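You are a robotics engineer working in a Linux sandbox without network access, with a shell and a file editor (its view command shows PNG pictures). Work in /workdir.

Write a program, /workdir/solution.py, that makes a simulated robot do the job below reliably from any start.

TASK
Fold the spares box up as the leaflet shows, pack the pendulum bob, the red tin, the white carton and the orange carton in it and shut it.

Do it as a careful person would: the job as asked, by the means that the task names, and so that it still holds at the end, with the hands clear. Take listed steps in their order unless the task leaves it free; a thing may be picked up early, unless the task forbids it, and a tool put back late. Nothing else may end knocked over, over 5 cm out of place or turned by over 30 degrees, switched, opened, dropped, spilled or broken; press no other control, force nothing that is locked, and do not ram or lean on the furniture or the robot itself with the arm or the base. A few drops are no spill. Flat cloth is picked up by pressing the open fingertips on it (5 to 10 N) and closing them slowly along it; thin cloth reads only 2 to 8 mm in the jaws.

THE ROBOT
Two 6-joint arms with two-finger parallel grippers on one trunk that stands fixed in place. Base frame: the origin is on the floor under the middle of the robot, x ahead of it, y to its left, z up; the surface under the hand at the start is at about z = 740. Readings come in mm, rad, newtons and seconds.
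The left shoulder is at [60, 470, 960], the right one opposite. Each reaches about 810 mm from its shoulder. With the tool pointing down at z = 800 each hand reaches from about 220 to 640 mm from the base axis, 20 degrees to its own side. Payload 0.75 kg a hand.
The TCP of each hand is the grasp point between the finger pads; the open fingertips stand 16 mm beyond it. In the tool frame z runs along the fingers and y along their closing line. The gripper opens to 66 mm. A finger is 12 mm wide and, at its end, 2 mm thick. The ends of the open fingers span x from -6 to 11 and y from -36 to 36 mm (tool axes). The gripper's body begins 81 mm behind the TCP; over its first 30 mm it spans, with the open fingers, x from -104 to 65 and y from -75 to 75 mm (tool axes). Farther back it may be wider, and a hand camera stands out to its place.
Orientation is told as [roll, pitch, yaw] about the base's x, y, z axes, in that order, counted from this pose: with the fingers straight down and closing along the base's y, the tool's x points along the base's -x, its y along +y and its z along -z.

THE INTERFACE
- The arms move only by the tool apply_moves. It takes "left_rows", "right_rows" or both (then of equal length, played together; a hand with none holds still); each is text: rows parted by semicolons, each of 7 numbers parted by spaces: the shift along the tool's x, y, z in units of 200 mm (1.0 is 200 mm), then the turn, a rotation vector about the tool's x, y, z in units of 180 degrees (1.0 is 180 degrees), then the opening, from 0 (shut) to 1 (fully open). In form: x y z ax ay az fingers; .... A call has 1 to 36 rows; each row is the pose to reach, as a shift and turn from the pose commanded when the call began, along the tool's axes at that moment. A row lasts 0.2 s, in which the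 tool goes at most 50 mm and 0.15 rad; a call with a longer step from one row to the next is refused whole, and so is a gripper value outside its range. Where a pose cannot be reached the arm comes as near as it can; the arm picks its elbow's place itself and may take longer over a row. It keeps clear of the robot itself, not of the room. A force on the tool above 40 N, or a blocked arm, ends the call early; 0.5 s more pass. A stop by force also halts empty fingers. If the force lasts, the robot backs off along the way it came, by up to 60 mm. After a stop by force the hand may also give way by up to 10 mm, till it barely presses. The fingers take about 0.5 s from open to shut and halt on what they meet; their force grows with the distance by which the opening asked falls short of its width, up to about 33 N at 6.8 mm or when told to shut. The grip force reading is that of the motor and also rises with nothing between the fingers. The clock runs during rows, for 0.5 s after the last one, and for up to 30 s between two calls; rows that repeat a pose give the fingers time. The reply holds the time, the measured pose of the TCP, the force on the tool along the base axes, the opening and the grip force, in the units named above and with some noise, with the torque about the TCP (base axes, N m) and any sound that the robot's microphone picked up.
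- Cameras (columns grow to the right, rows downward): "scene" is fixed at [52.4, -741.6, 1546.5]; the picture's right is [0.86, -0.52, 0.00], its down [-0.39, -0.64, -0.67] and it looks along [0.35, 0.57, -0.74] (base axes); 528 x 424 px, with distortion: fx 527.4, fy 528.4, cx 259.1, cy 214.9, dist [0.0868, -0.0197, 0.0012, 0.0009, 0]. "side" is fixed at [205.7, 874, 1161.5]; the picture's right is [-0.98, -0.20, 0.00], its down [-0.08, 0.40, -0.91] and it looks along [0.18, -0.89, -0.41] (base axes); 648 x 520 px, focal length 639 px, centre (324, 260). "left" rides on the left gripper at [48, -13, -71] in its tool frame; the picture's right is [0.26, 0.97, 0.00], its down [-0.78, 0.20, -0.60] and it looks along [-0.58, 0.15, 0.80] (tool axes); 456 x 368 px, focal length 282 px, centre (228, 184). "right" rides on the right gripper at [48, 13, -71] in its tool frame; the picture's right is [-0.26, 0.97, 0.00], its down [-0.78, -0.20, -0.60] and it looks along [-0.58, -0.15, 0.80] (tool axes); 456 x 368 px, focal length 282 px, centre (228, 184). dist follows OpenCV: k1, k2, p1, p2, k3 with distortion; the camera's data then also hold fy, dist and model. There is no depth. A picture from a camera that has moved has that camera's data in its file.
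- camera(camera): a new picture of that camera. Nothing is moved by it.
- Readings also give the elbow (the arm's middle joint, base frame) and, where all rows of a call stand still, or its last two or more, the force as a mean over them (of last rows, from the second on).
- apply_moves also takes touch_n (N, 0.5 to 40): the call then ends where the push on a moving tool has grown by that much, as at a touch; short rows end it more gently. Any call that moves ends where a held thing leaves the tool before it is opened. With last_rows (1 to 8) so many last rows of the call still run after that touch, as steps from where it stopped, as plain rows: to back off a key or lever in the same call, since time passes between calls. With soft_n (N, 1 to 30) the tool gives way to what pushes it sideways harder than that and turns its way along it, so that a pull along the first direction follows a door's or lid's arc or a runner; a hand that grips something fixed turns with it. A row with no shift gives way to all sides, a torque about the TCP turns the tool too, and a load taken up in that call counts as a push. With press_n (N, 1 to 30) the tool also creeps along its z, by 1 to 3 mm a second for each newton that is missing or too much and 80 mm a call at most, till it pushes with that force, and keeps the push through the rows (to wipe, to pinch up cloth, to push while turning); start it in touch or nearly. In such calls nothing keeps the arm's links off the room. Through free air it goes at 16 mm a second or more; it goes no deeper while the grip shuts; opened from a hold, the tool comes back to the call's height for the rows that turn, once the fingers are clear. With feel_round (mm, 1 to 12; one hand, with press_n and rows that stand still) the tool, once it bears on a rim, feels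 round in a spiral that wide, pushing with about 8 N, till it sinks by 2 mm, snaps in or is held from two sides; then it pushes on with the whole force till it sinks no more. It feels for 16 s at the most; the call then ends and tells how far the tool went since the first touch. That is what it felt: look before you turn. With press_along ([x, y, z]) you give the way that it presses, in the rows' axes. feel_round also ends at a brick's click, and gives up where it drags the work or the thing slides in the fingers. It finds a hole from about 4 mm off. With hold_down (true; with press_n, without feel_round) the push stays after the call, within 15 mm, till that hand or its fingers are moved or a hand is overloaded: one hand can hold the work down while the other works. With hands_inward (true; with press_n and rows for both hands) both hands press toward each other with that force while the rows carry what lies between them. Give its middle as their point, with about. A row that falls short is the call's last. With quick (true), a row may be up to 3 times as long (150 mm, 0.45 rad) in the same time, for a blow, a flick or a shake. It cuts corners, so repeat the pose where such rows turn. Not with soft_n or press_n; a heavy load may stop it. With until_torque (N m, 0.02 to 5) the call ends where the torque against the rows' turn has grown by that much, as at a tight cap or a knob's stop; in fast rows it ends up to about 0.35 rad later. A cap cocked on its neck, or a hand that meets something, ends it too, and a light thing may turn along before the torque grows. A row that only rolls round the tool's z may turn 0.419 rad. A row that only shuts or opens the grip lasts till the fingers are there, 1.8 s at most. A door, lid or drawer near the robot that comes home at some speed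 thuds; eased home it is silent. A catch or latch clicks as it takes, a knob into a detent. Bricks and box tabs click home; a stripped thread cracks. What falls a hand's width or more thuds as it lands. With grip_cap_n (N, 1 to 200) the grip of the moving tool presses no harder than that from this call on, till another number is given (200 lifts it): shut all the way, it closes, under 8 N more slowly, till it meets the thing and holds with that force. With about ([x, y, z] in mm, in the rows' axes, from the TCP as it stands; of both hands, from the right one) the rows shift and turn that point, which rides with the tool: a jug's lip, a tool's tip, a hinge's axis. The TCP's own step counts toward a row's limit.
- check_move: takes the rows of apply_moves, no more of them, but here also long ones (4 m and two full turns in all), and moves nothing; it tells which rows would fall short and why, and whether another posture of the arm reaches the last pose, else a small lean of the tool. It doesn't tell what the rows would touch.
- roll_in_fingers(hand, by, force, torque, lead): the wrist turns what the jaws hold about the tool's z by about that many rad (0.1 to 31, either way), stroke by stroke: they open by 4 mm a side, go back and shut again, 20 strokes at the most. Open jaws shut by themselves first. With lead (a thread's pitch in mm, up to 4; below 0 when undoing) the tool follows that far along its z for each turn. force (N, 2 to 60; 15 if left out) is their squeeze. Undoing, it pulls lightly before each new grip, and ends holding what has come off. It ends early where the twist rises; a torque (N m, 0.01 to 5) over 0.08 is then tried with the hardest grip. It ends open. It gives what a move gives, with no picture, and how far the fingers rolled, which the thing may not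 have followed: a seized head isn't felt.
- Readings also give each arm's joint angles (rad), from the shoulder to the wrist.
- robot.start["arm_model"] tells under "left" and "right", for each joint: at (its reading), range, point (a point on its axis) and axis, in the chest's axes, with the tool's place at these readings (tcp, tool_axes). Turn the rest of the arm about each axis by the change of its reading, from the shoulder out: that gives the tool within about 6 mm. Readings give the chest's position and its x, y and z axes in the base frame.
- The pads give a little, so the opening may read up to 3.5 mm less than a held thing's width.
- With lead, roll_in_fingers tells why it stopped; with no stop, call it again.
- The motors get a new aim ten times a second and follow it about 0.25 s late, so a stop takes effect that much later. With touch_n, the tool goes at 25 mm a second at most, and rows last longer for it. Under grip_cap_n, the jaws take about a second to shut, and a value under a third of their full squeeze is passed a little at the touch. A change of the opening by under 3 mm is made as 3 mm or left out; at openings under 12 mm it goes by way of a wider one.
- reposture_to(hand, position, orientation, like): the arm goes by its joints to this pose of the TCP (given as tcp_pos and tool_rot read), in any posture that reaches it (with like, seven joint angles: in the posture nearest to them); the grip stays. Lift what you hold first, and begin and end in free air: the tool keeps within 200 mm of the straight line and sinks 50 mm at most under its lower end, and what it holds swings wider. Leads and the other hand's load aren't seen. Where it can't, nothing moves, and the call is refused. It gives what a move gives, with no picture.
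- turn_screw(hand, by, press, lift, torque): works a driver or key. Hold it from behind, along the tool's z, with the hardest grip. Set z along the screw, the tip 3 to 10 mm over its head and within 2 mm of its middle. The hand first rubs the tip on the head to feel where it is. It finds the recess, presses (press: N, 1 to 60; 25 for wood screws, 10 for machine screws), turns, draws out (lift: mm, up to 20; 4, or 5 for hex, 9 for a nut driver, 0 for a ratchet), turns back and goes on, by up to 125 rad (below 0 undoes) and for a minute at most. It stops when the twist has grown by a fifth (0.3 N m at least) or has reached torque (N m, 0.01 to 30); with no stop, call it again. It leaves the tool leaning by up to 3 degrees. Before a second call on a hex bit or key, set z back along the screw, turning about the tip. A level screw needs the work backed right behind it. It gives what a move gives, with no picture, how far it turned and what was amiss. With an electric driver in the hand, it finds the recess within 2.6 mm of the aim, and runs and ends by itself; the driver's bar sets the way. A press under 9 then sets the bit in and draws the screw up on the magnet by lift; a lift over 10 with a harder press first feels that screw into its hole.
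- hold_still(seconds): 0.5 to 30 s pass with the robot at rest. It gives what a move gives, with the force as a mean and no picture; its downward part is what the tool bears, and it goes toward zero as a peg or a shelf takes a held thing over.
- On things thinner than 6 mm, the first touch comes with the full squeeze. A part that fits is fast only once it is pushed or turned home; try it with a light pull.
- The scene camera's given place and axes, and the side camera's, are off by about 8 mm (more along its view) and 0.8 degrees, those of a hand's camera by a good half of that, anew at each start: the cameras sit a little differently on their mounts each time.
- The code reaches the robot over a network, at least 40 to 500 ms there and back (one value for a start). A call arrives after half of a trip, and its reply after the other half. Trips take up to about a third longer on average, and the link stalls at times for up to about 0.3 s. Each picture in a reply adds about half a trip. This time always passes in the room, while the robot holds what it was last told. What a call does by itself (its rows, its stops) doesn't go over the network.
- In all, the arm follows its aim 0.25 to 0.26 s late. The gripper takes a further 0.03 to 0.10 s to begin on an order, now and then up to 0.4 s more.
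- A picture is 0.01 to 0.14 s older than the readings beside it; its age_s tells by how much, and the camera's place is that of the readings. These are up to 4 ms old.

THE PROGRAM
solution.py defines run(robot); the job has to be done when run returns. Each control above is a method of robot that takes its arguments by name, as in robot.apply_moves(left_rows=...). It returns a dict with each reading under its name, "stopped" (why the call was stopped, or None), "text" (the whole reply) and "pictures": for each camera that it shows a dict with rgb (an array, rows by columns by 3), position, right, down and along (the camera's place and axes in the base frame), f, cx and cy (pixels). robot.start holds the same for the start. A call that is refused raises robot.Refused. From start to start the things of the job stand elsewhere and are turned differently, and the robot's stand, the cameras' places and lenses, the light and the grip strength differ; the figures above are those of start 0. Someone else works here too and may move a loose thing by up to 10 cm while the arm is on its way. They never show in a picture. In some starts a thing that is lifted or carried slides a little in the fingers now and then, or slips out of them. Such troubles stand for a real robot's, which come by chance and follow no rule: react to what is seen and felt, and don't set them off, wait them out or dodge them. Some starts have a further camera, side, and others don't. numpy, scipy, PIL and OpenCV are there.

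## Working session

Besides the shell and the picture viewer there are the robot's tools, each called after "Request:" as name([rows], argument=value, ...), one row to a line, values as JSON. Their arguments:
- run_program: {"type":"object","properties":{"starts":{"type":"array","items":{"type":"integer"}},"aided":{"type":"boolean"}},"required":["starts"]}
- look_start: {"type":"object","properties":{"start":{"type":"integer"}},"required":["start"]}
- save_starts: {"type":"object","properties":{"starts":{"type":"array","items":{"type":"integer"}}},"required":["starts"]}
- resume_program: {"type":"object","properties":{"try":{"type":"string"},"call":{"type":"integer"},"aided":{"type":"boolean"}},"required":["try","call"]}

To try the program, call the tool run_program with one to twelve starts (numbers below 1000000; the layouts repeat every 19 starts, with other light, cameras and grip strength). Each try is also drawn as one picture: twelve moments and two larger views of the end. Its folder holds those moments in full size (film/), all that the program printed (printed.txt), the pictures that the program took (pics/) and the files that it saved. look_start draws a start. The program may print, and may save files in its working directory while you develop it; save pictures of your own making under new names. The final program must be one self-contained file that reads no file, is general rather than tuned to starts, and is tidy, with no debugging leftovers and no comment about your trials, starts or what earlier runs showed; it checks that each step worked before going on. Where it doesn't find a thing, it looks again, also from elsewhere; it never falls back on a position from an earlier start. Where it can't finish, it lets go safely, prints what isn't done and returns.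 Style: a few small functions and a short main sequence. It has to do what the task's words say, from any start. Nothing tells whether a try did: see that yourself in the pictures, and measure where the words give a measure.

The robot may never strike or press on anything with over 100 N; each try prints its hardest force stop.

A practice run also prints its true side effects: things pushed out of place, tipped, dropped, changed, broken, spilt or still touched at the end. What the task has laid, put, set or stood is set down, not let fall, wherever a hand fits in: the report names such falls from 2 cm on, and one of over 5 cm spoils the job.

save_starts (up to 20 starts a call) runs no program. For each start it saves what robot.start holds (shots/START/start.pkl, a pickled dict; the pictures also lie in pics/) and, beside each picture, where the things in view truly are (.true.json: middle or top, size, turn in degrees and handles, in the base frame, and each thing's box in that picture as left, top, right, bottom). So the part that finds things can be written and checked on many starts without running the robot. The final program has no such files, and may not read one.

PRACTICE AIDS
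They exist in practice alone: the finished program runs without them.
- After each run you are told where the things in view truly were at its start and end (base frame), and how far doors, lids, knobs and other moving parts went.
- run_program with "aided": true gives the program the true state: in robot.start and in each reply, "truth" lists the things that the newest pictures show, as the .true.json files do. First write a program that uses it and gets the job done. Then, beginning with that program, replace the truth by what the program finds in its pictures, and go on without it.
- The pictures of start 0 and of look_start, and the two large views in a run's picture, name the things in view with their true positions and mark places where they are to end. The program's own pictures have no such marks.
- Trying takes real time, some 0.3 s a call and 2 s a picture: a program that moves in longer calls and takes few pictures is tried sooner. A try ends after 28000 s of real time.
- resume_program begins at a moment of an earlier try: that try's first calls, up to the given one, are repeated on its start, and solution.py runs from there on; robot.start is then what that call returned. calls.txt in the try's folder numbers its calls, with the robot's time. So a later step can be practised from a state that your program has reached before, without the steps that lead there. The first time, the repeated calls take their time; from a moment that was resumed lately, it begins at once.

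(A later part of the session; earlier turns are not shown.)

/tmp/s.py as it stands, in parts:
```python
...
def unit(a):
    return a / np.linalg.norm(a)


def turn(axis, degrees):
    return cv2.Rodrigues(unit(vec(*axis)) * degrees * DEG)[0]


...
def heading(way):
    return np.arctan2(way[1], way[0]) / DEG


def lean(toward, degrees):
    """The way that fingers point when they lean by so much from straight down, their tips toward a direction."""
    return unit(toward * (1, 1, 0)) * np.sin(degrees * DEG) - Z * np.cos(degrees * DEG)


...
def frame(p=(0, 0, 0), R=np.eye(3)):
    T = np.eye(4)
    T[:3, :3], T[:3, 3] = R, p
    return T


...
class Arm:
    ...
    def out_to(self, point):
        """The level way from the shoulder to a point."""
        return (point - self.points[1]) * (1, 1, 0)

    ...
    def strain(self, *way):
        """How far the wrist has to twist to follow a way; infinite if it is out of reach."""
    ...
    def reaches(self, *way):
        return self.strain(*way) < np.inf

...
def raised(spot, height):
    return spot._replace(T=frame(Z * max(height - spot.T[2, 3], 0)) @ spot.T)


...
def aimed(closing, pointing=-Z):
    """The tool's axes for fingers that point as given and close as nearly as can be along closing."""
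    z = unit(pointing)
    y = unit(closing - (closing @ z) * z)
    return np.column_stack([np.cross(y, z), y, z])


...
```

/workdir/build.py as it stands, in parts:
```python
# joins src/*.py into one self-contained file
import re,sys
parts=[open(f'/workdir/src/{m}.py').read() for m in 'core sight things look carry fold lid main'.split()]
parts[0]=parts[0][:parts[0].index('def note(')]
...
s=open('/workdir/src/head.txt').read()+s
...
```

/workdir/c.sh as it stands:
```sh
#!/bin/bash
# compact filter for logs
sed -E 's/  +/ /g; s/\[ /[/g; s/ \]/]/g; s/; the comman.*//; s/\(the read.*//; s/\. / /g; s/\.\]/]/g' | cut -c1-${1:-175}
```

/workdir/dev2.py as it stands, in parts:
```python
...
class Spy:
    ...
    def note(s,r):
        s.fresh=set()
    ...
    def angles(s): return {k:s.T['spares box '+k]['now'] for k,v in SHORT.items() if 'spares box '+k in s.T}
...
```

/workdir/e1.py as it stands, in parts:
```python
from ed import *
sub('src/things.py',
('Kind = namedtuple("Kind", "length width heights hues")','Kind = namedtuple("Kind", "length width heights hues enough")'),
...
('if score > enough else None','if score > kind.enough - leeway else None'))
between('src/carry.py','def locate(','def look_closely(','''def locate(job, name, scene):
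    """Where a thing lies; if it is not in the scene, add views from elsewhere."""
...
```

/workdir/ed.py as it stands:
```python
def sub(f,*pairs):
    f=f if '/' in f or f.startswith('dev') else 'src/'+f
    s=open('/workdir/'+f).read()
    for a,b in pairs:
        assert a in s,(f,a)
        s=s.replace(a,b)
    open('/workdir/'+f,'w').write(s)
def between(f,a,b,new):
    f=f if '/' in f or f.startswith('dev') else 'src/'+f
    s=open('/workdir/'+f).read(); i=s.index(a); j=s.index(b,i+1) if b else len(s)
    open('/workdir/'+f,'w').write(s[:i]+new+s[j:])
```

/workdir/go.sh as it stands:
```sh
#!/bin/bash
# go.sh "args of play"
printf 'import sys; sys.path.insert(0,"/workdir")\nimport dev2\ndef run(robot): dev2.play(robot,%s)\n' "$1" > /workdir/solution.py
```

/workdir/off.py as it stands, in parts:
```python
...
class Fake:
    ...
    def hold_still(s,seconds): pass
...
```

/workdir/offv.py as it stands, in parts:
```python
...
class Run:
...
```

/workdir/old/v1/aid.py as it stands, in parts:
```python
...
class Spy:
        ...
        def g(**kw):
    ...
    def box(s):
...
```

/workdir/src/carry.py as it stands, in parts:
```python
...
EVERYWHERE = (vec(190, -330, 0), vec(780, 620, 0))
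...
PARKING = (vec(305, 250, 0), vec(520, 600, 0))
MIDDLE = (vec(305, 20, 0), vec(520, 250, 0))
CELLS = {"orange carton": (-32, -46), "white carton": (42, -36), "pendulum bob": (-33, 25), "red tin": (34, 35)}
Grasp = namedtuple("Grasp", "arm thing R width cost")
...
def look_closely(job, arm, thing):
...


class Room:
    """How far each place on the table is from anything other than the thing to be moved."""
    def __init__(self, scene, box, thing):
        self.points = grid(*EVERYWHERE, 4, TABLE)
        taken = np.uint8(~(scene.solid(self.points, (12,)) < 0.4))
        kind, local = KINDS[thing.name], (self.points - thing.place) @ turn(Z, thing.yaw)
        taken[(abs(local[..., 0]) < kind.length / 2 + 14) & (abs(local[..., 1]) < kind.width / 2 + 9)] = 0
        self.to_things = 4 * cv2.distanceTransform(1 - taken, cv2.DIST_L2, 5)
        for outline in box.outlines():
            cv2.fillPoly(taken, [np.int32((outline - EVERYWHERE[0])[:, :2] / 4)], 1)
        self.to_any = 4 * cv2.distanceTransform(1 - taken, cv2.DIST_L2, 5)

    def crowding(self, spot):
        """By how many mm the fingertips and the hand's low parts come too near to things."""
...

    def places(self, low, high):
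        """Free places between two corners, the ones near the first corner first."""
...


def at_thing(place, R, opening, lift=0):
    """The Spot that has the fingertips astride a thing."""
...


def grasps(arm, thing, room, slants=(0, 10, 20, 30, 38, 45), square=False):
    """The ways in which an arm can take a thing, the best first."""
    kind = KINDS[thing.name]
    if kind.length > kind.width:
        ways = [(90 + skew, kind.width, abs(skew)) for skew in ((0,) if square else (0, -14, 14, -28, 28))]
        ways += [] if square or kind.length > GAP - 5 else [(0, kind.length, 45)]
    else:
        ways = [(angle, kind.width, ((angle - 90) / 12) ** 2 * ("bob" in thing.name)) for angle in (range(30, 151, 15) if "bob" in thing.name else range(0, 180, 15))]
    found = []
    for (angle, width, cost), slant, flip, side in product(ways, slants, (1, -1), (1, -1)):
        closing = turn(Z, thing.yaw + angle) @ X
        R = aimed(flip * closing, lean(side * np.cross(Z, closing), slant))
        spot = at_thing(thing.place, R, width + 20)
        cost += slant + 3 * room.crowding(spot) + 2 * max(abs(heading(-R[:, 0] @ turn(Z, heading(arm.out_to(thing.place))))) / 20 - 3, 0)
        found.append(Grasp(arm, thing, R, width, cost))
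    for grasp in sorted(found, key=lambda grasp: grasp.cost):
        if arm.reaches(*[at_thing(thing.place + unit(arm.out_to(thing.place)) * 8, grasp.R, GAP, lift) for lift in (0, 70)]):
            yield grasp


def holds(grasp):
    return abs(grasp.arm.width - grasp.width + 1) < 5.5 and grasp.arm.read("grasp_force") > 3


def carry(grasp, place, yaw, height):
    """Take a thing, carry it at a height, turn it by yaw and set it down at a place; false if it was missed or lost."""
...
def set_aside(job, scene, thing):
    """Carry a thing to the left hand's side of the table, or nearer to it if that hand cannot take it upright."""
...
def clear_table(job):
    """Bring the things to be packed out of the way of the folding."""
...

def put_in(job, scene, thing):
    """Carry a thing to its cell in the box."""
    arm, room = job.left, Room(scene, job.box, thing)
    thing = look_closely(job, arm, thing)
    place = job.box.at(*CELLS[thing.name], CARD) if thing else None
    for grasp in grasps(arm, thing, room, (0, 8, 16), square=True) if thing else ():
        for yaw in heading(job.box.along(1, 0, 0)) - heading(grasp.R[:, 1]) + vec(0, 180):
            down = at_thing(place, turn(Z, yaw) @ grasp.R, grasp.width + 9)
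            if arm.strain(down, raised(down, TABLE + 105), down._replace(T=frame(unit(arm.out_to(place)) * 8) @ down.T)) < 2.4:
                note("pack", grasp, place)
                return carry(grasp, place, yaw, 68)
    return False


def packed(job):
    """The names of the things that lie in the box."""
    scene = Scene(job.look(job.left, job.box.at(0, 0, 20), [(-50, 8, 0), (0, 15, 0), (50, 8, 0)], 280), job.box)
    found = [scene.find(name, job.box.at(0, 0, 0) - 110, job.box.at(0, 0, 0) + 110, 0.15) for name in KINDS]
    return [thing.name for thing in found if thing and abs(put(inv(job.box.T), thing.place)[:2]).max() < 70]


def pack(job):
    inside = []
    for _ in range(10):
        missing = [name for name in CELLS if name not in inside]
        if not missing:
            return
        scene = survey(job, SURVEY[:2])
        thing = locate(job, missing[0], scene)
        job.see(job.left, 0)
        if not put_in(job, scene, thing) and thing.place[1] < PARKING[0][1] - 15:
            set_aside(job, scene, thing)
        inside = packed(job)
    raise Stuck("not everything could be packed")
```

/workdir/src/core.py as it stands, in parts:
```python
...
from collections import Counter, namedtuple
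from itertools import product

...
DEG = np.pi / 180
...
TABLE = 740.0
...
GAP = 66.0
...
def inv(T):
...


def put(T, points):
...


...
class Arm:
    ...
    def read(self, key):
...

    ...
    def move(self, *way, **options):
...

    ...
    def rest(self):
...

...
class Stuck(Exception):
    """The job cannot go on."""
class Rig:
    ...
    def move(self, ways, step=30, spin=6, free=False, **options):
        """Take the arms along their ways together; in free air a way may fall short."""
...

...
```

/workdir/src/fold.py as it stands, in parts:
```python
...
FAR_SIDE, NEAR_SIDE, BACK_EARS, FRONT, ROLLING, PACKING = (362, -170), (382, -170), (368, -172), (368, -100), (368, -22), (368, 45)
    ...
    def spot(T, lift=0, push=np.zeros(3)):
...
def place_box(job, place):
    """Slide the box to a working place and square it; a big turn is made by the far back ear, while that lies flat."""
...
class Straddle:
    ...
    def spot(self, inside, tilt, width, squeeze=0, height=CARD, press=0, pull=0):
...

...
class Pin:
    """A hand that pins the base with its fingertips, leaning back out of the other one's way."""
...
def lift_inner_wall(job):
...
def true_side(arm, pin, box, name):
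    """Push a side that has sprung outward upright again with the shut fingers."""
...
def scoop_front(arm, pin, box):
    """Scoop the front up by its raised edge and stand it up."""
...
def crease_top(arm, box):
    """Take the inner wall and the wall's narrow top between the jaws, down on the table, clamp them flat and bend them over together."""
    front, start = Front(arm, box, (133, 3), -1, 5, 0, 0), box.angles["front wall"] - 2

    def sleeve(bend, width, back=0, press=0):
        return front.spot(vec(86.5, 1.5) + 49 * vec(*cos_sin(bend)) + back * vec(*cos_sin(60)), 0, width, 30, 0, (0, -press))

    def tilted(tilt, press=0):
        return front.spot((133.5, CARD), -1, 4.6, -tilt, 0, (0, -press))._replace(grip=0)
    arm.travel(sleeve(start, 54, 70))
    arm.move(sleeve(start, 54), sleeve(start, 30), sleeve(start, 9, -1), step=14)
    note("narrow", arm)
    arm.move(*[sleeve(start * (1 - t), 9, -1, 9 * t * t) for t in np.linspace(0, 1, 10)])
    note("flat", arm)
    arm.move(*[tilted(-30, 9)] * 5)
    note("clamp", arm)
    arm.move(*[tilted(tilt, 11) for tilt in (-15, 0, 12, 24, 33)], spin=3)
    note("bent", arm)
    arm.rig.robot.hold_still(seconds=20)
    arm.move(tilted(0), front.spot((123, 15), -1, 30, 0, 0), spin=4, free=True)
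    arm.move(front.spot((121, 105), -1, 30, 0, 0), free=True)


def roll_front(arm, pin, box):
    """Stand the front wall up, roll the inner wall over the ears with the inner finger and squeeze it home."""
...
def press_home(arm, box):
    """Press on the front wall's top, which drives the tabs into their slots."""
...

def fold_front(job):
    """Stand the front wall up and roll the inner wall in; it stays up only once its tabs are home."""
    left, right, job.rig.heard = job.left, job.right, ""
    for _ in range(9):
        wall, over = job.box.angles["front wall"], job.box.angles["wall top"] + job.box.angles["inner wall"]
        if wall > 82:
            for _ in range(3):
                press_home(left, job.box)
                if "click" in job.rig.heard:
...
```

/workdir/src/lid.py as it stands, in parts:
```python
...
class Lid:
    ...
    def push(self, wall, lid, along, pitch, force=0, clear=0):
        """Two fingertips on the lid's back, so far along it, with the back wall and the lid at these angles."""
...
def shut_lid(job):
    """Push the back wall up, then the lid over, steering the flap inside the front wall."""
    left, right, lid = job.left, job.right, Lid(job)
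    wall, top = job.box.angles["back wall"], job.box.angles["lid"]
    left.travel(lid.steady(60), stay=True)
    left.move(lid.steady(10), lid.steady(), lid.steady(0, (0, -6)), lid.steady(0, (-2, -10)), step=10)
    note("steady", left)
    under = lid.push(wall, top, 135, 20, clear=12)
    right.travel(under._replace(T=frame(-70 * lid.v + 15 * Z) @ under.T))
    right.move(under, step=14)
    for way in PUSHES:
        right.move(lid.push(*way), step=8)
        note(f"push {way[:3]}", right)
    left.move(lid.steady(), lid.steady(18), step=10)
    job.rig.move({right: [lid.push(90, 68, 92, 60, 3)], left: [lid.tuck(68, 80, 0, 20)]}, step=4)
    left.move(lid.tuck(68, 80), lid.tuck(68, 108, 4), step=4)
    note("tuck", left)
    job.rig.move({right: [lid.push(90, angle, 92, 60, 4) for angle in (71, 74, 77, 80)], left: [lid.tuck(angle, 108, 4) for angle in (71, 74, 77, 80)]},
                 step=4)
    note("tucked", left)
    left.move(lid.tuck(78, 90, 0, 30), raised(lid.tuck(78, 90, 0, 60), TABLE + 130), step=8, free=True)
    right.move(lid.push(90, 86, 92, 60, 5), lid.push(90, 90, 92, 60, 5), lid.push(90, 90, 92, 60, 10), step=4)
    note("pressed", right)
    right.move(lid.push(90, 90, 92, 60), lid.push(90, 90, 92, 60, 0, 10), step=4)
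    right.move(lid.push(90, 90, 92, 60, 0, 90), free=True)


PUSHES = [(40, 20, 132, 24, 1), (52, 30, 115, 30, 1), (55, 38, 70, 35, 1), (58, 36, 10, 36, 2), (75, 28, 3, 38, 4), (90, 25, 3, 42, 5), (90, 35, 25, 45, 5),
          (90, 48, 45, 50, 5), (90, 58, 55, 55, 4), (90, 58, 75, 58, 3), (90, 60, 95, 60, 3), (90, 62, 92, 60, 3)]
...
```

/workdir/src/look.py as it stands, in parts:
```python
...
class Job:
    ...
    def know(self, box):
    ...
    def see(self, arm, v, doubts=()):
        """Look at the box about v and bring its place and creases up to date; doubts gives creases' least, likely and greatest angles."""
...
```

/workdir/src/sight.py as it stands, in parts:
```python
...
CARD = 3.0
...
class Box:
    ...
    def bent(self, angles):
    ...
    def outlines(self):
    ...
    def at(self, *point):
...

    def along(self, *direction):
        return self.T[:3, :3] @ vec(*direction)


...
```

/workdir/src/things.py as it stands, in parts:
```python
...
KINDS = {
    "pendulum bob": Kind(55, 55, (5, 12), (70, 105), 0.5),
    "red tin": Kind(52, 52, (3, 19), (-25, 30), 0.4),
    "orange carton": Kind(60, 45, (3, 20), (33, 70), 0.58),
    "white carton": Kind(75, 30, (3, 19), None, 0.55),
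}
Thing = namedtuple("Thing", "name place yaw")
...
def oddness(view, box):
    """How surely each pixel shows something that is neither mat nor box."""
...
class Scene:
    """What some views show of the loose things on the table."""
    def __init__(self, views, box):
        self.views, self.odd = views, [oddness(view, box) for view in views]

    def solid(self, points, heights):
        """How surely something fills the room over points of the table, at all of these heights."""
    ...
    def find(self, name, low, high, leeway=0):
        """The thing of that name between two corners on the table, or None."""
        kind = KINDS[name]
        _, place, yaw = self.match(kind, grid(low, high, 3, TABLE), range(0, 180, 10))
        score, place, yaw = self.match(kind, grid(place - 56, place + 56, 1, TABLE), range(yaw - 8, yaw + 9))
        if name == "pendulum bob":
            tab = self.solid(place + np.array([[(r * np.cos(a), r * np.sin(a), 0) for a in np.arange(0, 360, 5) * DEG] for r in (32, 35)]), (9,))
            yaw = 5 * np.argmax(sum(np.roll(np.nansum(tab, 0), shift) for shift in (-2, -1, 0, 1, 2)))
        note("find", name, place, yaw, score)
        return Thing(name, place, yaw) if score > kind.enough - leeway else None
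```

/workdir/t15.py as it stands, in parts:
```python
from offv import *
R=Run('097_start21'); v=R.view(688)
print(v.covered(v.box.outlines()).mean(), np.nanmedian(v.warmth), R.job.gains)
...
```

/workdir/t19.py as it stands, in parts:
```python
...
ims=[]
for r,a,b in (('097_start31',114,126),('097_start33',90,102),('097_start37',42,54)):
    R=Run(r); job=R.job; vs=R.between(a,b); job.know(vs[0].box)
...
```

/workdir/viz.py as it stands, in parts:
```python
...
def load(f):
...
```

View /workdir/v/a.png

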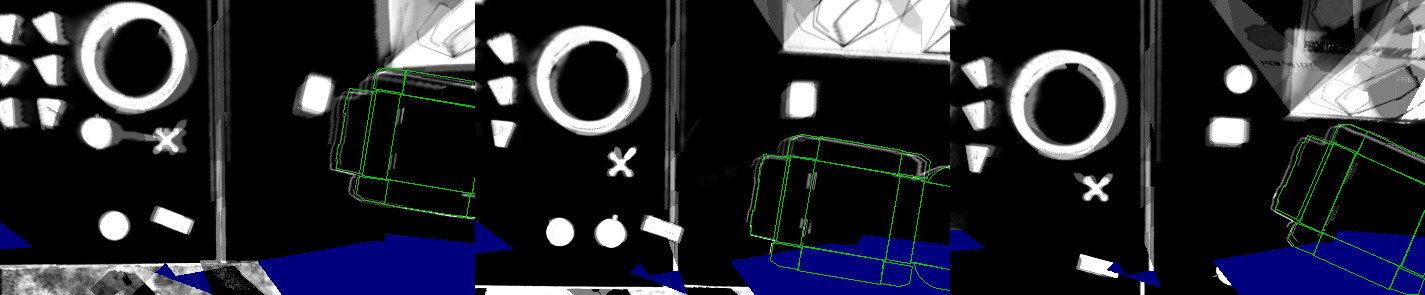

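```bash
cd /workdir && python3 - <<'E'
from ed import *
sub('things.py',
('        self.views, self.odd = views, [oddness(view, box) for view in views]','        self.views, self.box, self.odd = views, box, [oddness(view, box) for view in views]'),
('''        return Thing(name, place, yaw) if score > kind.enough - leeway else None''','''        enough = 0.25 if self.box.contains(place) else kind.enough - leeway
        return Thing(name, place, yaw) if score > enough else None'''))
sub('sight.py',('''    def along(self, *direction):''','''    def contains(self, place):
        return self.angles["front wall"] > 80 and abs(put(inv(self.T), place)[:2]).max() < 70

    def along(self, *direction):'''))
sub('carry.py',
('''        taken = np.uint8(~(scene.solid(self.points, (12,)) < 0.4))
''','''        solid = scene.solid(self.points, (12,))
        taken = np.uint8(solid > 0.4)
'''),
('''        for outline in box.outlines():
            cv2.fillPoly(taken''','''        taken[np.isnan(solid)] = 1
        for outline in box.outlines():
            cv2.fillPoly(taken'''),
('"pendulum bob": (-33, 25)','"pendulum bob": (-33, 31)'),
('''    found = [scene.find(name, job.box.at(0, 0, 0) - 110, job.box.at(0, 0, 0) + 110, 0.15) for name in KINDS]
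    return [thing.name for thing in found if thing and abs(put(inv(job.box.T), thing.place)[:2]).max() < 70]''',
'''    found = [scene.find(name, job.box.at(0, 0, 0) - 110, job.box.at(0, 0, 0) + 110) for name in KINDS]
    return [thing.name for thing in found if thing and job.box.contains(thing.place)]'''))
between('carry.py','def grasps(','def holds(','''def holds_on(thing, square):
    """Where the fingers may close on a thing: the angle to its length, a skew, the width there, how far off its middle they may be, and a cost."""
    kind = KINDS[thing.name]
    if kind.length > kind.width:
        ways = [(90, skew, kind.width, 14, abs(skew)) for skew in ((0,) if square else (0, -14, 14, -28, 28))]
        return ways + ([] if square or kind.length > GAP - 5 else [(0, 0, kind.length, 9, 45)])
    if thing.name == "pendulum bob":
        return [(angle, 0, kind.width, 6, ((angle - 90) / 12) ** 2) for angle in range(30, 151, 15)]
    return [(angle, 0, kind.width, 6, 0) for angle in range(0, 180, 15)]


def grasps(arm, thing, room, slants=(0, 10, 20, 30, 38, 45), square=False):
    """The ways in which an arm can take a thing, the best first; a hand at full stretch takes it by its nearer end."""
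    found, out = [], arm.out_to(thing.place)
    for (angle, skew, width, spare, cost), slant, flip, side in product(holds_on(thing, square), slants, (1, -1), (1, -1)):
        onward = turn(Z, thing.yaw + angle) @ Y * side
        R = turn(Z, skew) @ aimed(flip * np.cross(Z, onward), lean(onward, slant))
        cost += slant + 2 * max(abs(heading(-R[:, 0] @ turn(Z, heading(out)))) / 20 - 3, 0)
        for short in (0, spare) if slant > 25 and onward @ out > 0 else (0,):
            part = thing._replace(place=thing.place - short * onward)
            found.append(Grasp(arm, part, R, width, cost + 2 * short + 3 * room.crowding(at_thing(part.place, R, width + 20))))
    for grasp in sorted(found, key=lambda grasp: grasp.cost):
        if arm.reaches(*[at_thing(grasp.thing.place + unit(out) * 8, grasp.R, GAP, lift) for lift in (0, 70)]):
            yield grasp


''')
between('carry.py','def put_in(','def packed(','''def put_in(job, scene, thing):
    """Carry a thing to its cell in the box; one that lies awkwardly is first set down elsewhere."""
    arm, room = job.left, Room(scene, job.box, thing)
    thing = look_closely(job, arm, thing)
    if not thing:
        return
    for grasp, half in product(grasps(arm, thing, room, (0, 8, 16), square=True), (0, 180)):
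        yaw = heading(job.box.along(1, 0, 0)) - heading(grasp.R[:, 1]) + half
        place = job.box.at(*CELLS[thing.name], CARD) - turn(Z, thing.yaw + yaw) @ X * 5 * (thing.name == "pendulum bob")
        down = at_thing(place, turn(Z, yaw) @ grasp.R, grasp.width + 9)
        if arm.strain(down, raised(down, TABLE + 105), down._replace(T=frame(unit(arm.out_to(place)) * 8) @ down.T)) < 2.4:
            note("pack", grasp, place)
            return carry(grasp, place, yaw, 68)
    set_aside(job, scene, thing)


''')
sub('carry.py',('''        if not put_in(job, scene, thing) and thing.place[1] < PARKING[0][1] - 15:
            set_aside(job, scene, thing)
''','''        put_in(job, scene, thing)
'''))
E
python3 t17.py
```

```text
52 [[330.0, 70.0], [330.0, 50.0], [330.0, 90.0], [350.0, 30.0]]
left 3 2.5 s
  45 101 45 -43 [-14.   4.   0.] [8 0] 0
  45 103 45 -29 [-14.   4.   0.] [8 0] 0
  45 115 45 -29 [-14.   4.   0.] [5 1] 0
right 0 2.5 s
Thing(name='orange carton', place=array([579., -35., 740.]), yaw=-2)
39 [[310.0, 130.0], [370.0, 150.0], [390.0, 130.0], [330.0, 130.0]]
left 0 2.6 s
right 17 2.3 s
  45 96 30 26 [0. 0. 0.] [ 7 10] 4
  45 112 38 12 [0. 0. 0.] [ 0 10] 0
  45 128 30 26 [-14.   0.   0.] [ 7 10] 4
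```

```bash
cd /workdir && python3 - <<'E'
import pickle
T=pickle.load(open('runs/097_start29/state_41.pkl','rb'))['T']
for k,t in T.items():
    if 'size' in t and 'box' not in k: print(k,t['size'],[round(x) for x in t['centre']],end=' | ')
E
sed -n '/def set_aside/,/def clear_table/p' src/carry.py
```

```text
pendulum bob [55.0, 66.0, 18.0] [571, -166, 749] | red tin [52.0, 52.0, 19.0] [492, -25, 749] | white carton [75.0, 30.0, 19.0] [353, 233, 749] | orange carton [60.0, 45.0, 20.0] [323, 72, 750] | pendulum spider [45.0, 45.0, 50.0] [452, 180, 765] | hour two tile [45.0, 50.0, 10.0] [510, 420, 745] | hour one tile [45.0, 50.0, 10.0] [510, 505, 745] | hour nine tile [45.0, 50.0, 10.0] [595, 420, 745] | hour four tile [45.0, 50.0, 10.0] [595, 505, 745] | yellow carton [75.0, 28.0, 21.0] [310, -785, 750] | def set_aside(job, scene, thing):
    """Carry a thing to the left hand's side of the table, or nearer to it if that hand cannot take it upright."""
    room = Room(scene, job.box, thing)
    best = [next(grasps(arm, thing, room), None) for arm in (job.left, job.right)]
    if not any(best):
        raise Stuck(f"the {thing.name} is out of reach")
    arm = min(filter(None, best), key=lambda grasp: grasp.cost + 25 * (grasp.arm is job.right)).arm
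    thing = look_closely(job, arm, thing)
    for grasp in grasps(arm, thing, room) if thing else ():
        upright = arm is job.left and grasp.R[2, 2] < -0.9
        for place in room.places(*(PARKING if upright else MIDDLE)):
            yaw = heading(arm.out_to(place) @ turn(Z, heading(arm.out_to(thing.place))))
            down = at_thing(place, turn(Z, yaw) @ grasp.R, grasp.width + 9)
            if room.crowding(down) == 0 and arm.reaches(down, raised(down, TABLE + 100)):
                note("aside", grasp, place)
                return carry(grasp, place, yaw, 58)


def clear_table(job):
```

```bash
cd /workdir && python3 - <<'E'
from ed import *
between('carry.py','def set_aside(','def clear_table(','''def way_aside(arm, thing, room):
    """A grasp, a place and a turn that bring a thing to the left hand's side of the table, or nearer to it if the hand has to lean far."""
    for allowed, grasp, swivel in product((0, 25), islice(grasps(arm, thing, room), 5), (0, -25, 25)):
        upright = arm.side == "left" and grasp.R[2, 2] < -0.9
        for place in room.places(*(PARKING if upright else MIDDLE)):
            yaw = heading(arm.out_to(place) @ turn(Z, heading(arm.out_to(thing.place)))) + swivel
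            down = at_thing(place, turn(Z, yaw) @ grasp.R, grasp.width + 9)
            if room.crowding(down) <= allowed and arm.reaches(down, raised(down, TABLE + 100)):
                return grasp, place, yaw


def set_aside(job, scene, thing):
    room = Room(scene, job.box, thing)
    ways = [way for way in (way_aside(arm, thing, room) for arm in (job.left, job.right)) if way]
    if not ways:
        raise Stuck(f"the {thing.name} is out of reach")
    arm = min((way[0] for way in ways), key=lambda grasp: grasp.cost + 25 * (grasp.arm is job.right)).arm
    thing = look_closely(job, arm, thing)
    way = thing and way_aside(arm, thing, room)
    if way:
        note("aside", *way[:2])
        carry(*way, 58)


''')
sub('core.py',('import product','import islice, product'))
between('fold.py','def fold_front(',None,'''def stand_front(job):
    """Bend the front wall up from the base."""
    for _ in range(3):
        lift_inner_wall(job)
        place_box(job, FRONT)
        with Pin(job.right, job.box, -35, 30) as pin:
            job.see(job.left, 90)
            scoop_front(job.left, pin, job.box)
        job.see(job.left, 90, {"front wall": (0, 42, 60), "inner wall": (0, 14, 34)})
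        if job.box.angles["front wall"] > 25:
            return
    raise Stuck("the front wall could not be raised")


def bend_top(job):
    """Bend the front wall's narrow top over."""
    for _ in range(3):
        place_box(job, ROLLING)
        job.see(job.left, 90)
        if crease_top(job.left, job.box):
            return job.see(job.left, 90, {"front wall": (6, 13, 20), "wall top": (56, 64, 68), "inner wall": (8, 13, 18)})
        job.see(job.left, 90, {"front wall": (0, 20, 48), "wall top": (0, 30, 64), "inner wall": (0, 14, 34)})
    raise Stuck("the front wall's top could not be bent")


def roll_in(job):
    """Set the sides upright and roll the inner wall in; the front wall stays up only once the inner wall is down."""
    place_box(job, ROLLING)
    with Pin(job.right, job.box, -35, 30) as pin:
        job.see(job.left, 90)
        for name in ("left side", "right side"):
            if job.box.angles[name] < 83:
                true_side(job.left, pin, job.box, name)
                job.see(job.left, 90, {name: (70, 84, 94)})
        roll_front(job.left, pin, job.box)
    job.see(job.left, 60, {"front wall": (10, 89, 90), "wall top": (50, 82, 82), "inner wall": (10, 98, 98)})
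    return job.box.angles["front wall"] > 82


def fold_front(job):
    stand_front(job)
    bend_top(job)
    job.rig.heard = ""
    if not any(roll_in(job) for _ in range(5)):
        raise Stuck("the inner wall could not be rolled in")
    for _ in range(3):
        press_home(job.left, job.box)
        if "click" in job.rig.heard:
            break
    square = dict.fromkeys(["left side", "right side", "left front ear", "right front ear", "front wall"], 89.3)
    job.know(job.box.bent({**square, "wall top": 82, "inner wall": 97}))
''')
sub('fold.py',('''    note("bent", arm)
    arm.rig.robot.hold_still(seconds=20)
''','''    note("bent", arm)
    clamped = 1.2 < arm.width < 4.5 and arm.read("grasp_force") > 8
    arm.rig.robot.hold_still(seconds=20)
'''),('''    arm.move(front.spot((121, 105), -1, 30, 0, 0), free=True)
''','''    arm.move(front.spot((121, 105), -1, 30, 0, 0), free=True)
    return clamped
'''))
between('lid.py','PUSHES = ',None,'''PUSHES = [(40, 20, 132, 24, 1), (52, 30, 115, 30, 1), (55, 38, 70, 35, 1), (58, 36, 24, 36, 2), (75, 34, 20, 38, 4), (90, 36, 20, 42, 6), (90, 44, 24, 45, 6),
          (90, 50, 42, 50, 5), (90, 58, 55, 55, 4), (90, 58, 75, 58, 3), (90, 60, 95, 60, 3), (90, 62, 92, 60, 3)]


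def shut(job):
    job.see(job.right, -100)
    for _ in range(3):
        shut_lid(job)
        job.left.rest()
        job.see(job.right, 0, {"back wall": (30, 88, 90), "lid": (20, 92, 95)})
        if job.box.angles["back wall"] + job.box.angles["lid"] > 168:
            return job.right.rest()
    raise Stuck("the lid is not shut")
''')
sub('lid.py',('''    under = lid.push(wall, top, 135, 20, clear=12)
''','''    under, pushes = lid.push(wall, top, 135, 20, clear=12), PUSHES
    if wall + top > 65:
        under, pushes = lid.push(wall, top, 24, 36, clear=12), [push for push in PUSHES[4:] if push[0] > wall]
'''),('for way in PUSHES:','for way in pushes:'))
E
cat > t17.py <<'E'
from offv import *
import time
for r,a,b in (('097_start31',114,126),('097_start33',90,102),('097_start22',90,102),('097_start21',90,102)):
    R=Run(r); job=R.job; vs=R.between(a,b); job.know(vs[0].box)
    sc=Scene(vs,job.box); th=sc.find('orange carton',*EVERYWHERE); room=Room(sc,job.box,th)
    for arm in job.left,job.right:
        t=time.process_time(); w=way_aside(arm,th,room); t='%.1f s'%(time.process_time()-t)
        if w: g,p,yaw=w; print(r,arm.side,t,g.width,round(g.cost),round(np.arccos(-g.R[2,2])/DEG),round(heading(g.R[:,2])),(g.thing.place-th.place).round(),p,round(yaw))
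        else: print(r,arm.side,t)
E
python3 t17.py; grep -hE "bent|narrow|clamp" runs/097_start{20,21,22,30,35,37}/log.txt | ./c.sh 130 | grep bent
```

```text
097_start31 left 1.8 s 45 101 45 -43 [-14.   4.   0.] [370.  30. 740.] -37
097_start31 right 2.5 s
097_start33 left 2.3 s
097_start33 right 1.3 s 45 96 30 26 [0. 0. 0.] [310. 130. 740.] 27
097_start22 left 2.0 s 45 115 38 -12 [-13.  -4.   0.] [370. 110. 740.] 8
097_start22 right 2.5 s
097_start21 left 1.7 s 60 75 30 -15 [0. 0. 0.] [450.  50. 740.] -20
097_start21 right 2.5 s
449 bent [-2.4 136 4.8] [-2.4 132.2 2.3] [-13 18 14] g 3.0 20.4 box 368 -29 -1 | T=104 I=22 RS=78 LS=82 RF=77 LF=82
482 bent [0.5 133.8 6.3] [0.5 129.8 3.7] [-9 12 16] g 3.1 24.4 box 370 -32 -1 | T=104 I=23 RS=76 LS=82 RF=76 LF=82
456 bent [-1 134.4 6.2] [-1 130.2 3.6] [-12 17 17] g 3.3 33.4 box 373 -35 -1 | T=97 I=28 RS=78 LS=83 RF=77 LF=81
478 bent [0.8 136.1 5.5] [0.8 132.6 3.2] [-12 15 16] g 2.6 29.9 box 362 -21 -2 | T=108 I=18 RS=78 LS=82 RF=77 LF=84
433 bent [1.7 137.3 6.7] [1.7 133.6 4.4] [-11 15 18] g 2.8 32.8 box 370 -23 -2 | T=105 I=22 RS=79 LS=83 RF=78 LF=82
517 bent [0.5 137.9 5.3] [0.6 134.3 3] [-10 15 14] g 2.6 33.1 box 368 -21 -1 | T=108 I=18 RS=76 LS=80 RF=79 LF=80
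```

```bash
cd /workdir && sed -i 's/\["lid"\] > 168/["lid"] > 165/' src/lid.py && python3 build.py /tmp/s.py && python3 -m pyflakes /tmp/s.py 2>/dev/null | head; ./go.sh "verbose=('shut','fold_front'),pics=True"
```

```text
1544 lines
```

Request:
run_program(starts=[42,44,45,46,47,48,50,51,52,53,55,56], aided=true)

```text
start 42: the program ran to its end; ended at 2206 s after 992 calls; force stops 1, the hardest at 40 N; side effects: none; picture: runs/098_start42/film.png
truly, at the start (base frame, mm): spares box middle [392.0, -188.0, 741.0], turned 166.0 degrees; pendulum bob middle [412.0, 52.0, 749.0], turned -23.0 degrees; spares box inside top [392.0, -190.0, 743.0], turned 166.0 degrees; red tin middle [299.0, 163.0, 749.0], turned 131.0 degrees; white carton middle [269.0, 313.0, 749.0], turned 23.0 degrees; orange carton middle [610.0, 190.0, 750.0], turned -41.0 degrees; pendulum spider middle [402.0, 330.0, 765.0], turned -92.0 degrees; spares box right side middle [284.0, -162.0, 741.0], turned to 0.0 degrees (shut 90.0, open 0.0); spares box right front ear middle [311.0, -53.0, 741.0], turned to -0.0 degrees (shut 90.0, open 0.0); spares box front wall middle [419.0, -80.0, 741.0], turned to -0.0 degrees (shut 90.0, open 0.0); spares box right back ear middle [258.0, -270.0, 741.0], turned to 0.0 degrees (shut 90.0, open 0.0); spares box wall top middle [425.0, -53.0, 741.0], turned to -0.0 degrees (shut 90.0, open 0.0); spares box back wall middle [366.0, -296.0, 741.0], turned to -0.0 degrees (shut 90.0, open 0.0); spares box inner wall middle [432.0, -27.0, 741.0], turned to 0.0 degrees (shut 90.0, open 0.0); gilt bezel ring middle [570.0, 395.0, 748.0], turned -90.0 degrees; spares box left side middle [500.0, -215.0, 741.0], turned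 to 0.0 degrees (shut 90.0, open 0.0)
truly, at the end (base frame, mm): spares box middle [380.0, 53.0, 741.0], turned 179.0 degrees; pendulum bob middle [351.0, 87.0, 752.0], turned -2.0 degrees; spares box inside top [380.0, 51.0, 743.0], turned 179.0 degrees; red tin middle [414.0, 87.0, 752.0], turned 137.0 degrees; white carton middle [426.0, 22.0, 752.0], turned -90.0 degrees; orange carton middle [349.0, 11.0, 753.0], turned -93.0 degrees; yellow carton middle [260.0, -635.0, 750.0], turned -10.0 degrees; pendulum spider middle [402.0, 330.0, 765.0], turned -92.0 degrees; green carton middle [400.0, -640.0, 749.0], turned 7.0 degrees; spares box wall top middle [381.0, 136.0, 791.0], turned to 89.1 degrees (shut 90.0, open 0.0); spares box right front ear middle [324.0, 137.0, 766.0], turned to 89.6 degrees (shut 90.0, open 0.0); spares box front wall middle [381.0, 140.0, 766.0], turned to 89.4 degrees (shut 90.0, open 0.0); gilt bezel ring middle [570.0, 395.0, 748.0], turned -90.0 degrees; spares box inner wall middle [381.0, 132.0, 766.0], turned to 90.0 degrees (shut 90.0, open 0.0); spares box lid flap middle [381.0, 128.0, 770.0], turned to 86.9 degrees (shut 90.0, open 0.0); spares box left front ear middle [439.0, 135.0, 766.0], turned to 89.6 degrees (shut 90.0, open 0.0)
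truly, parts that move: spares box right side turns from 90 (shut) to 0 (open) degrees: 0 at the start, 0 to 139.4 on the way, 89.6 at the end; spares box right front ear turns from 90 (shut) to 0 (open) degrees: -0 at the start, -10.1 to 151.8 on the way, 89.6 at the end; spares box front wall turns from 90 (shut) to 0 (open) degrees: -0 at the start, -0.7 to 90.9 on the way, 89.4 at the end; spares box right back ear turns from 90 (shut) to 0 (open) degrees: 0 at the start, -10 to 150 on the way, 89.4 at the end; spares box wall top turns from 90 (shut) to 0 (open) degrees: -0 at the start, -0.5 to 105.4 on the way, 89.1 at the end; spares box back wall turns from 90 (shut) to 0 (open) degrees: -0 at the start, -0.2 to 90.6 on the way, 87.4 at the end; spares box inner wall turns from 90 (shut) to 0 (open) degrees: 0 at the start, 0 to 106.8 on the way, 90 at the end; spares box left side turns from 90 (shut) to 0 (open) degrees: 0 at the start, 0 to 140.5 on the way, 89.6 at the end

start 44: the program ran to its end; ended at 1314 s after 621 calls; force stops 0; side effects: none; picture: runs/098_start44/film.png
truly, at the start (base frame, mm): spares box middle [322.0, -224.0, 741.0], turned 173.0 degrees; pendulum bob middle [443.0, 155.0, 749.0], turned -95.0 degrees; spares box inside top [322.0, -226.0, 743.0], turned 173.0 degrees; red tin middle [434.0, 32.0, 749.0], turned 100.0 degrees; white carton middle [341.0, 229.0, 749.0], turned -121.0 degrees; orange carton middle [530.0, 36.0, 750.0], turned 83.0 degrees; spares box left side middle [432.0, -238.0, 741.0], turned to 0.0 degrees (shut 90.0, open 0.0); spares box front wall middle [336.0, -114.0, 741.0], turned to -0.0 degrees (shut 90.0, open 0.0); spares box left front ear middle [447.0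, -127.0, 741.0], turned to -0.0 degrees (shut 90.0, open 0.0); spares box wall top middle [340.0, -86.0, 741.0], turned to -0.0 degrees (shut 90.0, open 0.0); spares box inner wall middle [344.0, -59.0, 741.0], turned to -0.0 degrees (shut 90.0, open 0.0); spares box back wall middle [307.0, -334.0, 741.0], turned to -0.0 degrees (shut 90.0, open 0.0); spares box right side middle [212.0, -209.0, 741.0], turned to -0.0 degrees (shut 90.0, open 0.0); spares box left back ear middle [418.0, -348.0, 741.0], turned to 0.0 degrees (shut 90.0, open 0.0); spares box right front ear middle [227.0, -98.0, 741.0], turned to -0.0 degrees (shut 90.0, open 0.0); pendulum spider middle [452.0, 280.0, 765.0], turned -92.0 degrees
truly, at the end (base frame, mm): spares box middle [365.0, -3.0, 741.0], turned 177.0 degrees; pendulum bob middle [315.0, 369.0, 749.0], turned -77.0 degrees; spares box inside top [365.0, -5.0, 743.0], turned 177.0 degrees; red tin middle [310.0, 469.0, 749.0], turned 150.0 degrees; white carton middle [329.0, 269.0, 749.0], turned -117.0 degrees; orange carton middle [410.0, 385.0, 750.0], turned 114.0 degrees; yellow carton middle [310.0, -685.0, 750.0], turned -10.0 degrees; pendulum spider middle [452.0, 280.0, 765.0], turned -92.0 degrees; green carton middle [450.0, -690.0, 749.0], turned 7.0 degrees; spares box lid flap middle [350.0, -273.0, 881.0], turned to 0.0 degrees (shut 90.0, open 0.0); hour two tile middle [510.0, 520.0, 745.0], turned -95.0 degrees; spares box inner wall middle [372.0, 117.0, 789.0], turned to 46.2 degrees (shut 90.0, open 0.0); spares box wall top middle [372.0, 129.0, 765.0], turned to 51.0 degrees (shut 90.0, open 0.0); hour one tile middle [510.0, 605.0, 745.0], turned -71.0 degrees; spares box right front ear middle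 [309.0, 90.0, 769.0], turned to 77.3 degrees (shut 90.0, open 0.0); spares box front wall middle [371.0, 106.0, 752.0], turned to 24.3 degrees (shut 90.0, open 0.0)
truly, parts that move: spares box left side turns from 90 (shut) to 0 (open) degrees: 0 at the start, 0 to 140.3 on the way, 83.8 at the end; spares box front wall turns from 90 (shut) to 0 (open) degrees: -0 at the start, -0.3 to 90.5 on the way, 24.3 at the end; spares box left front ear turns from 90 (shut) to 0 (open) degrees: -0 at the start, -11.9 to 159.2 on the way, 82.7 at the end; spares box wall top turns from 90 (shut) to 0 (open) degrees: -0 at the start, -1 to 107.6 on the way, 51 at the end; spares box inner wall turns from 90 (shut) to 0 (open) degrees: -0 at the start, -0 to 108.9 on the way, 46.2 at the end; spares box back wall turns from 90 (shut) to 0 (open) degrees: -0 at the start, -0.5 to 74.8 on the way, 21.8 at the end; spares box right side turns from 90 (shut) to 0 (open) degrees: -0 at the start, -0 to 139 on the way, 83 at the end; spares box left back ear turns from 90 (shut) to 0 (open) degrees: 0 at the start, -11.9 to 154.5 on the way, 78.4 at the end

start 45: the program ran to its end; ended at 1955 s after 851 calls; force stops 0; side effects: none; picture: runs/098_start45/film.png
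truly, at the start (base frame, mm): spares box middle [303.0, -229.0, 741.0], turned 157.0 degrees; pendulum bob middle [244.0, 44.0, 749.0], turned -139.0 degrees; spares box inside top [302.0, -230.0, 743.0], turned 157.0 degrees; red tin middle [601.0, 103.0, 749.0], turned -89.0 degrees; white carton middle [240.0, 268.0, 749.0], turned 116.0 degrees; orange carton middle [409.0, 41.0, 750.0], turned -79.0 degrees; pendulum spider middle [402.0, 330.0, 765.0], turned -92.0 degrees; spares box front wall middle [347.0, -126.0, 741.0], turned to -0.0 degrees (shut 90.0, open 0.0); spares box left side middle [405.0, -272.0, 741.0], turned to -0.0 degrees (shut 90.0, open 0.0); spares box left front ear middle [449.0, -169.0, 741.0], turned to -0.0 degrees (shut 90.0, open 0.0); spares box wall top middle [357.0, -101.0, 741.0], turned to -0.0 degrees (shut 90.0, open 0.0); spares box inner wall middle [368.0, -75.0, 741.0], turned to -0.0 degrees (shut 90.0, open 0.0); spares box right side middle [201.0, -185.0, 741.0], turned to 0.0 degrees (shut 90.0, open 0.0); spares box back wall middle [259.0, -331.0, 741.0], turned to -0.0 degrees (shut 90.0, open 0.0); spares box right front ear middle [245.0, -82.0, 741.0], turned to -0.0 degrees (shut 90.0, open 0.0); spares box left back ear middle [361.0, -374.0, 741.0], turned to 0.0 degrees (shut 90.0, open 0.0)
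truly, at the end (base frame, mm): spares box middle [372.0, 39.0, 741.0], turned -178.0 degrees; pendulum bob middle [338.0, 77.0, 752.0], turned -179.0 degrees; spares box inside top [372.0, 37.0, 743.0], turned -178.0 degrees; red tin middle [408.0, 75.0, 752.0], turned -118.0 degrees; white carton middle [418.0, 11.0, 752.0], turned 93.0 degrees; orange carton middle [341.0, -4.0, 753.0], turned -89.0 degrees; pendulum spider middle [402.0, 330.0, 765.0], turned -92.0 degrees; yellow carton middle [260.0, -635.0, 750.0], turned -10.0 degrees; green carton middle [400.0, -640.0, 749.0], turned 7.0 degrees; hour two tile middle [460.0, 570.0, 745.0], turned -95.0 degrees; gilt bezel ring middle [570.0, 395.0, 748.0], turned -90.0 degrees; spares box wall top middle [370.0, 122.0, 791.0], turned to 82.4 degrees (shut 90.0, open 0.0); spares box front wall middle [370.0, 126.0, 766.0], turned to 89.5 degrees (shut 90.0, open 0.0); spares box right front ear middle [313.0, 121.0, 766.0], turned to 89.6 degrees (shut 90.0, open 0.0); spares box inner wall middle [370.0, 119.0, 767.0], turned to 96.7 degrees (shut 90.0, open 0.0); spares box lid flap middle [370.0, 115.0, 765.0], turned to 88.3 degrees (shut 90.0, open 0.0)
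truly, parts that move: spares box front wall turns from 90 (shut) to 0 (open) degrees: -0 at the start, -0.4 to 90.6 on the way, 89.5 at the end; spares box left side turns from 90 (shut) to 0 (open) degrees: -0 at the start, -0 to 139.2 on the way, 89.4 at the end; spares box left front ear turns from 90 (shut) to 0 (open) degrees: -0 at the start, -9.7 to 153 on the way, 89.6 at the end; spares box wall top turns from 90 (shut) to 0 (open) degrees: -0 at the start, -0.2 to 98.1 on the way, 82.4 at the end; spares box inner wall turns from 90 (shut) to 0 (open) degrees: -0 at the start, -0 to 108.1 on the way, 96.7 at the end; spares box right side turns from 90 (shut) to 0 (open) degrees: 0 at the start, 0 to 137.8 on the way, 89.4 at the end; spares box back wall turns from 90 (shut) to 0 (open) degrees: -0 at the start, -0.3 to 90.5 on the way, 90 at the end; spares box right front ear turns from 90 (shut) to 0 (open) degrees: -0 at the start, -6.8 to 151.1 on the way, 89.6 at the end

start 46: the program ran to its end; ended at 751 s after 343 calls; force stops 0; side effects: none; picture: runs/098_start46/film.png
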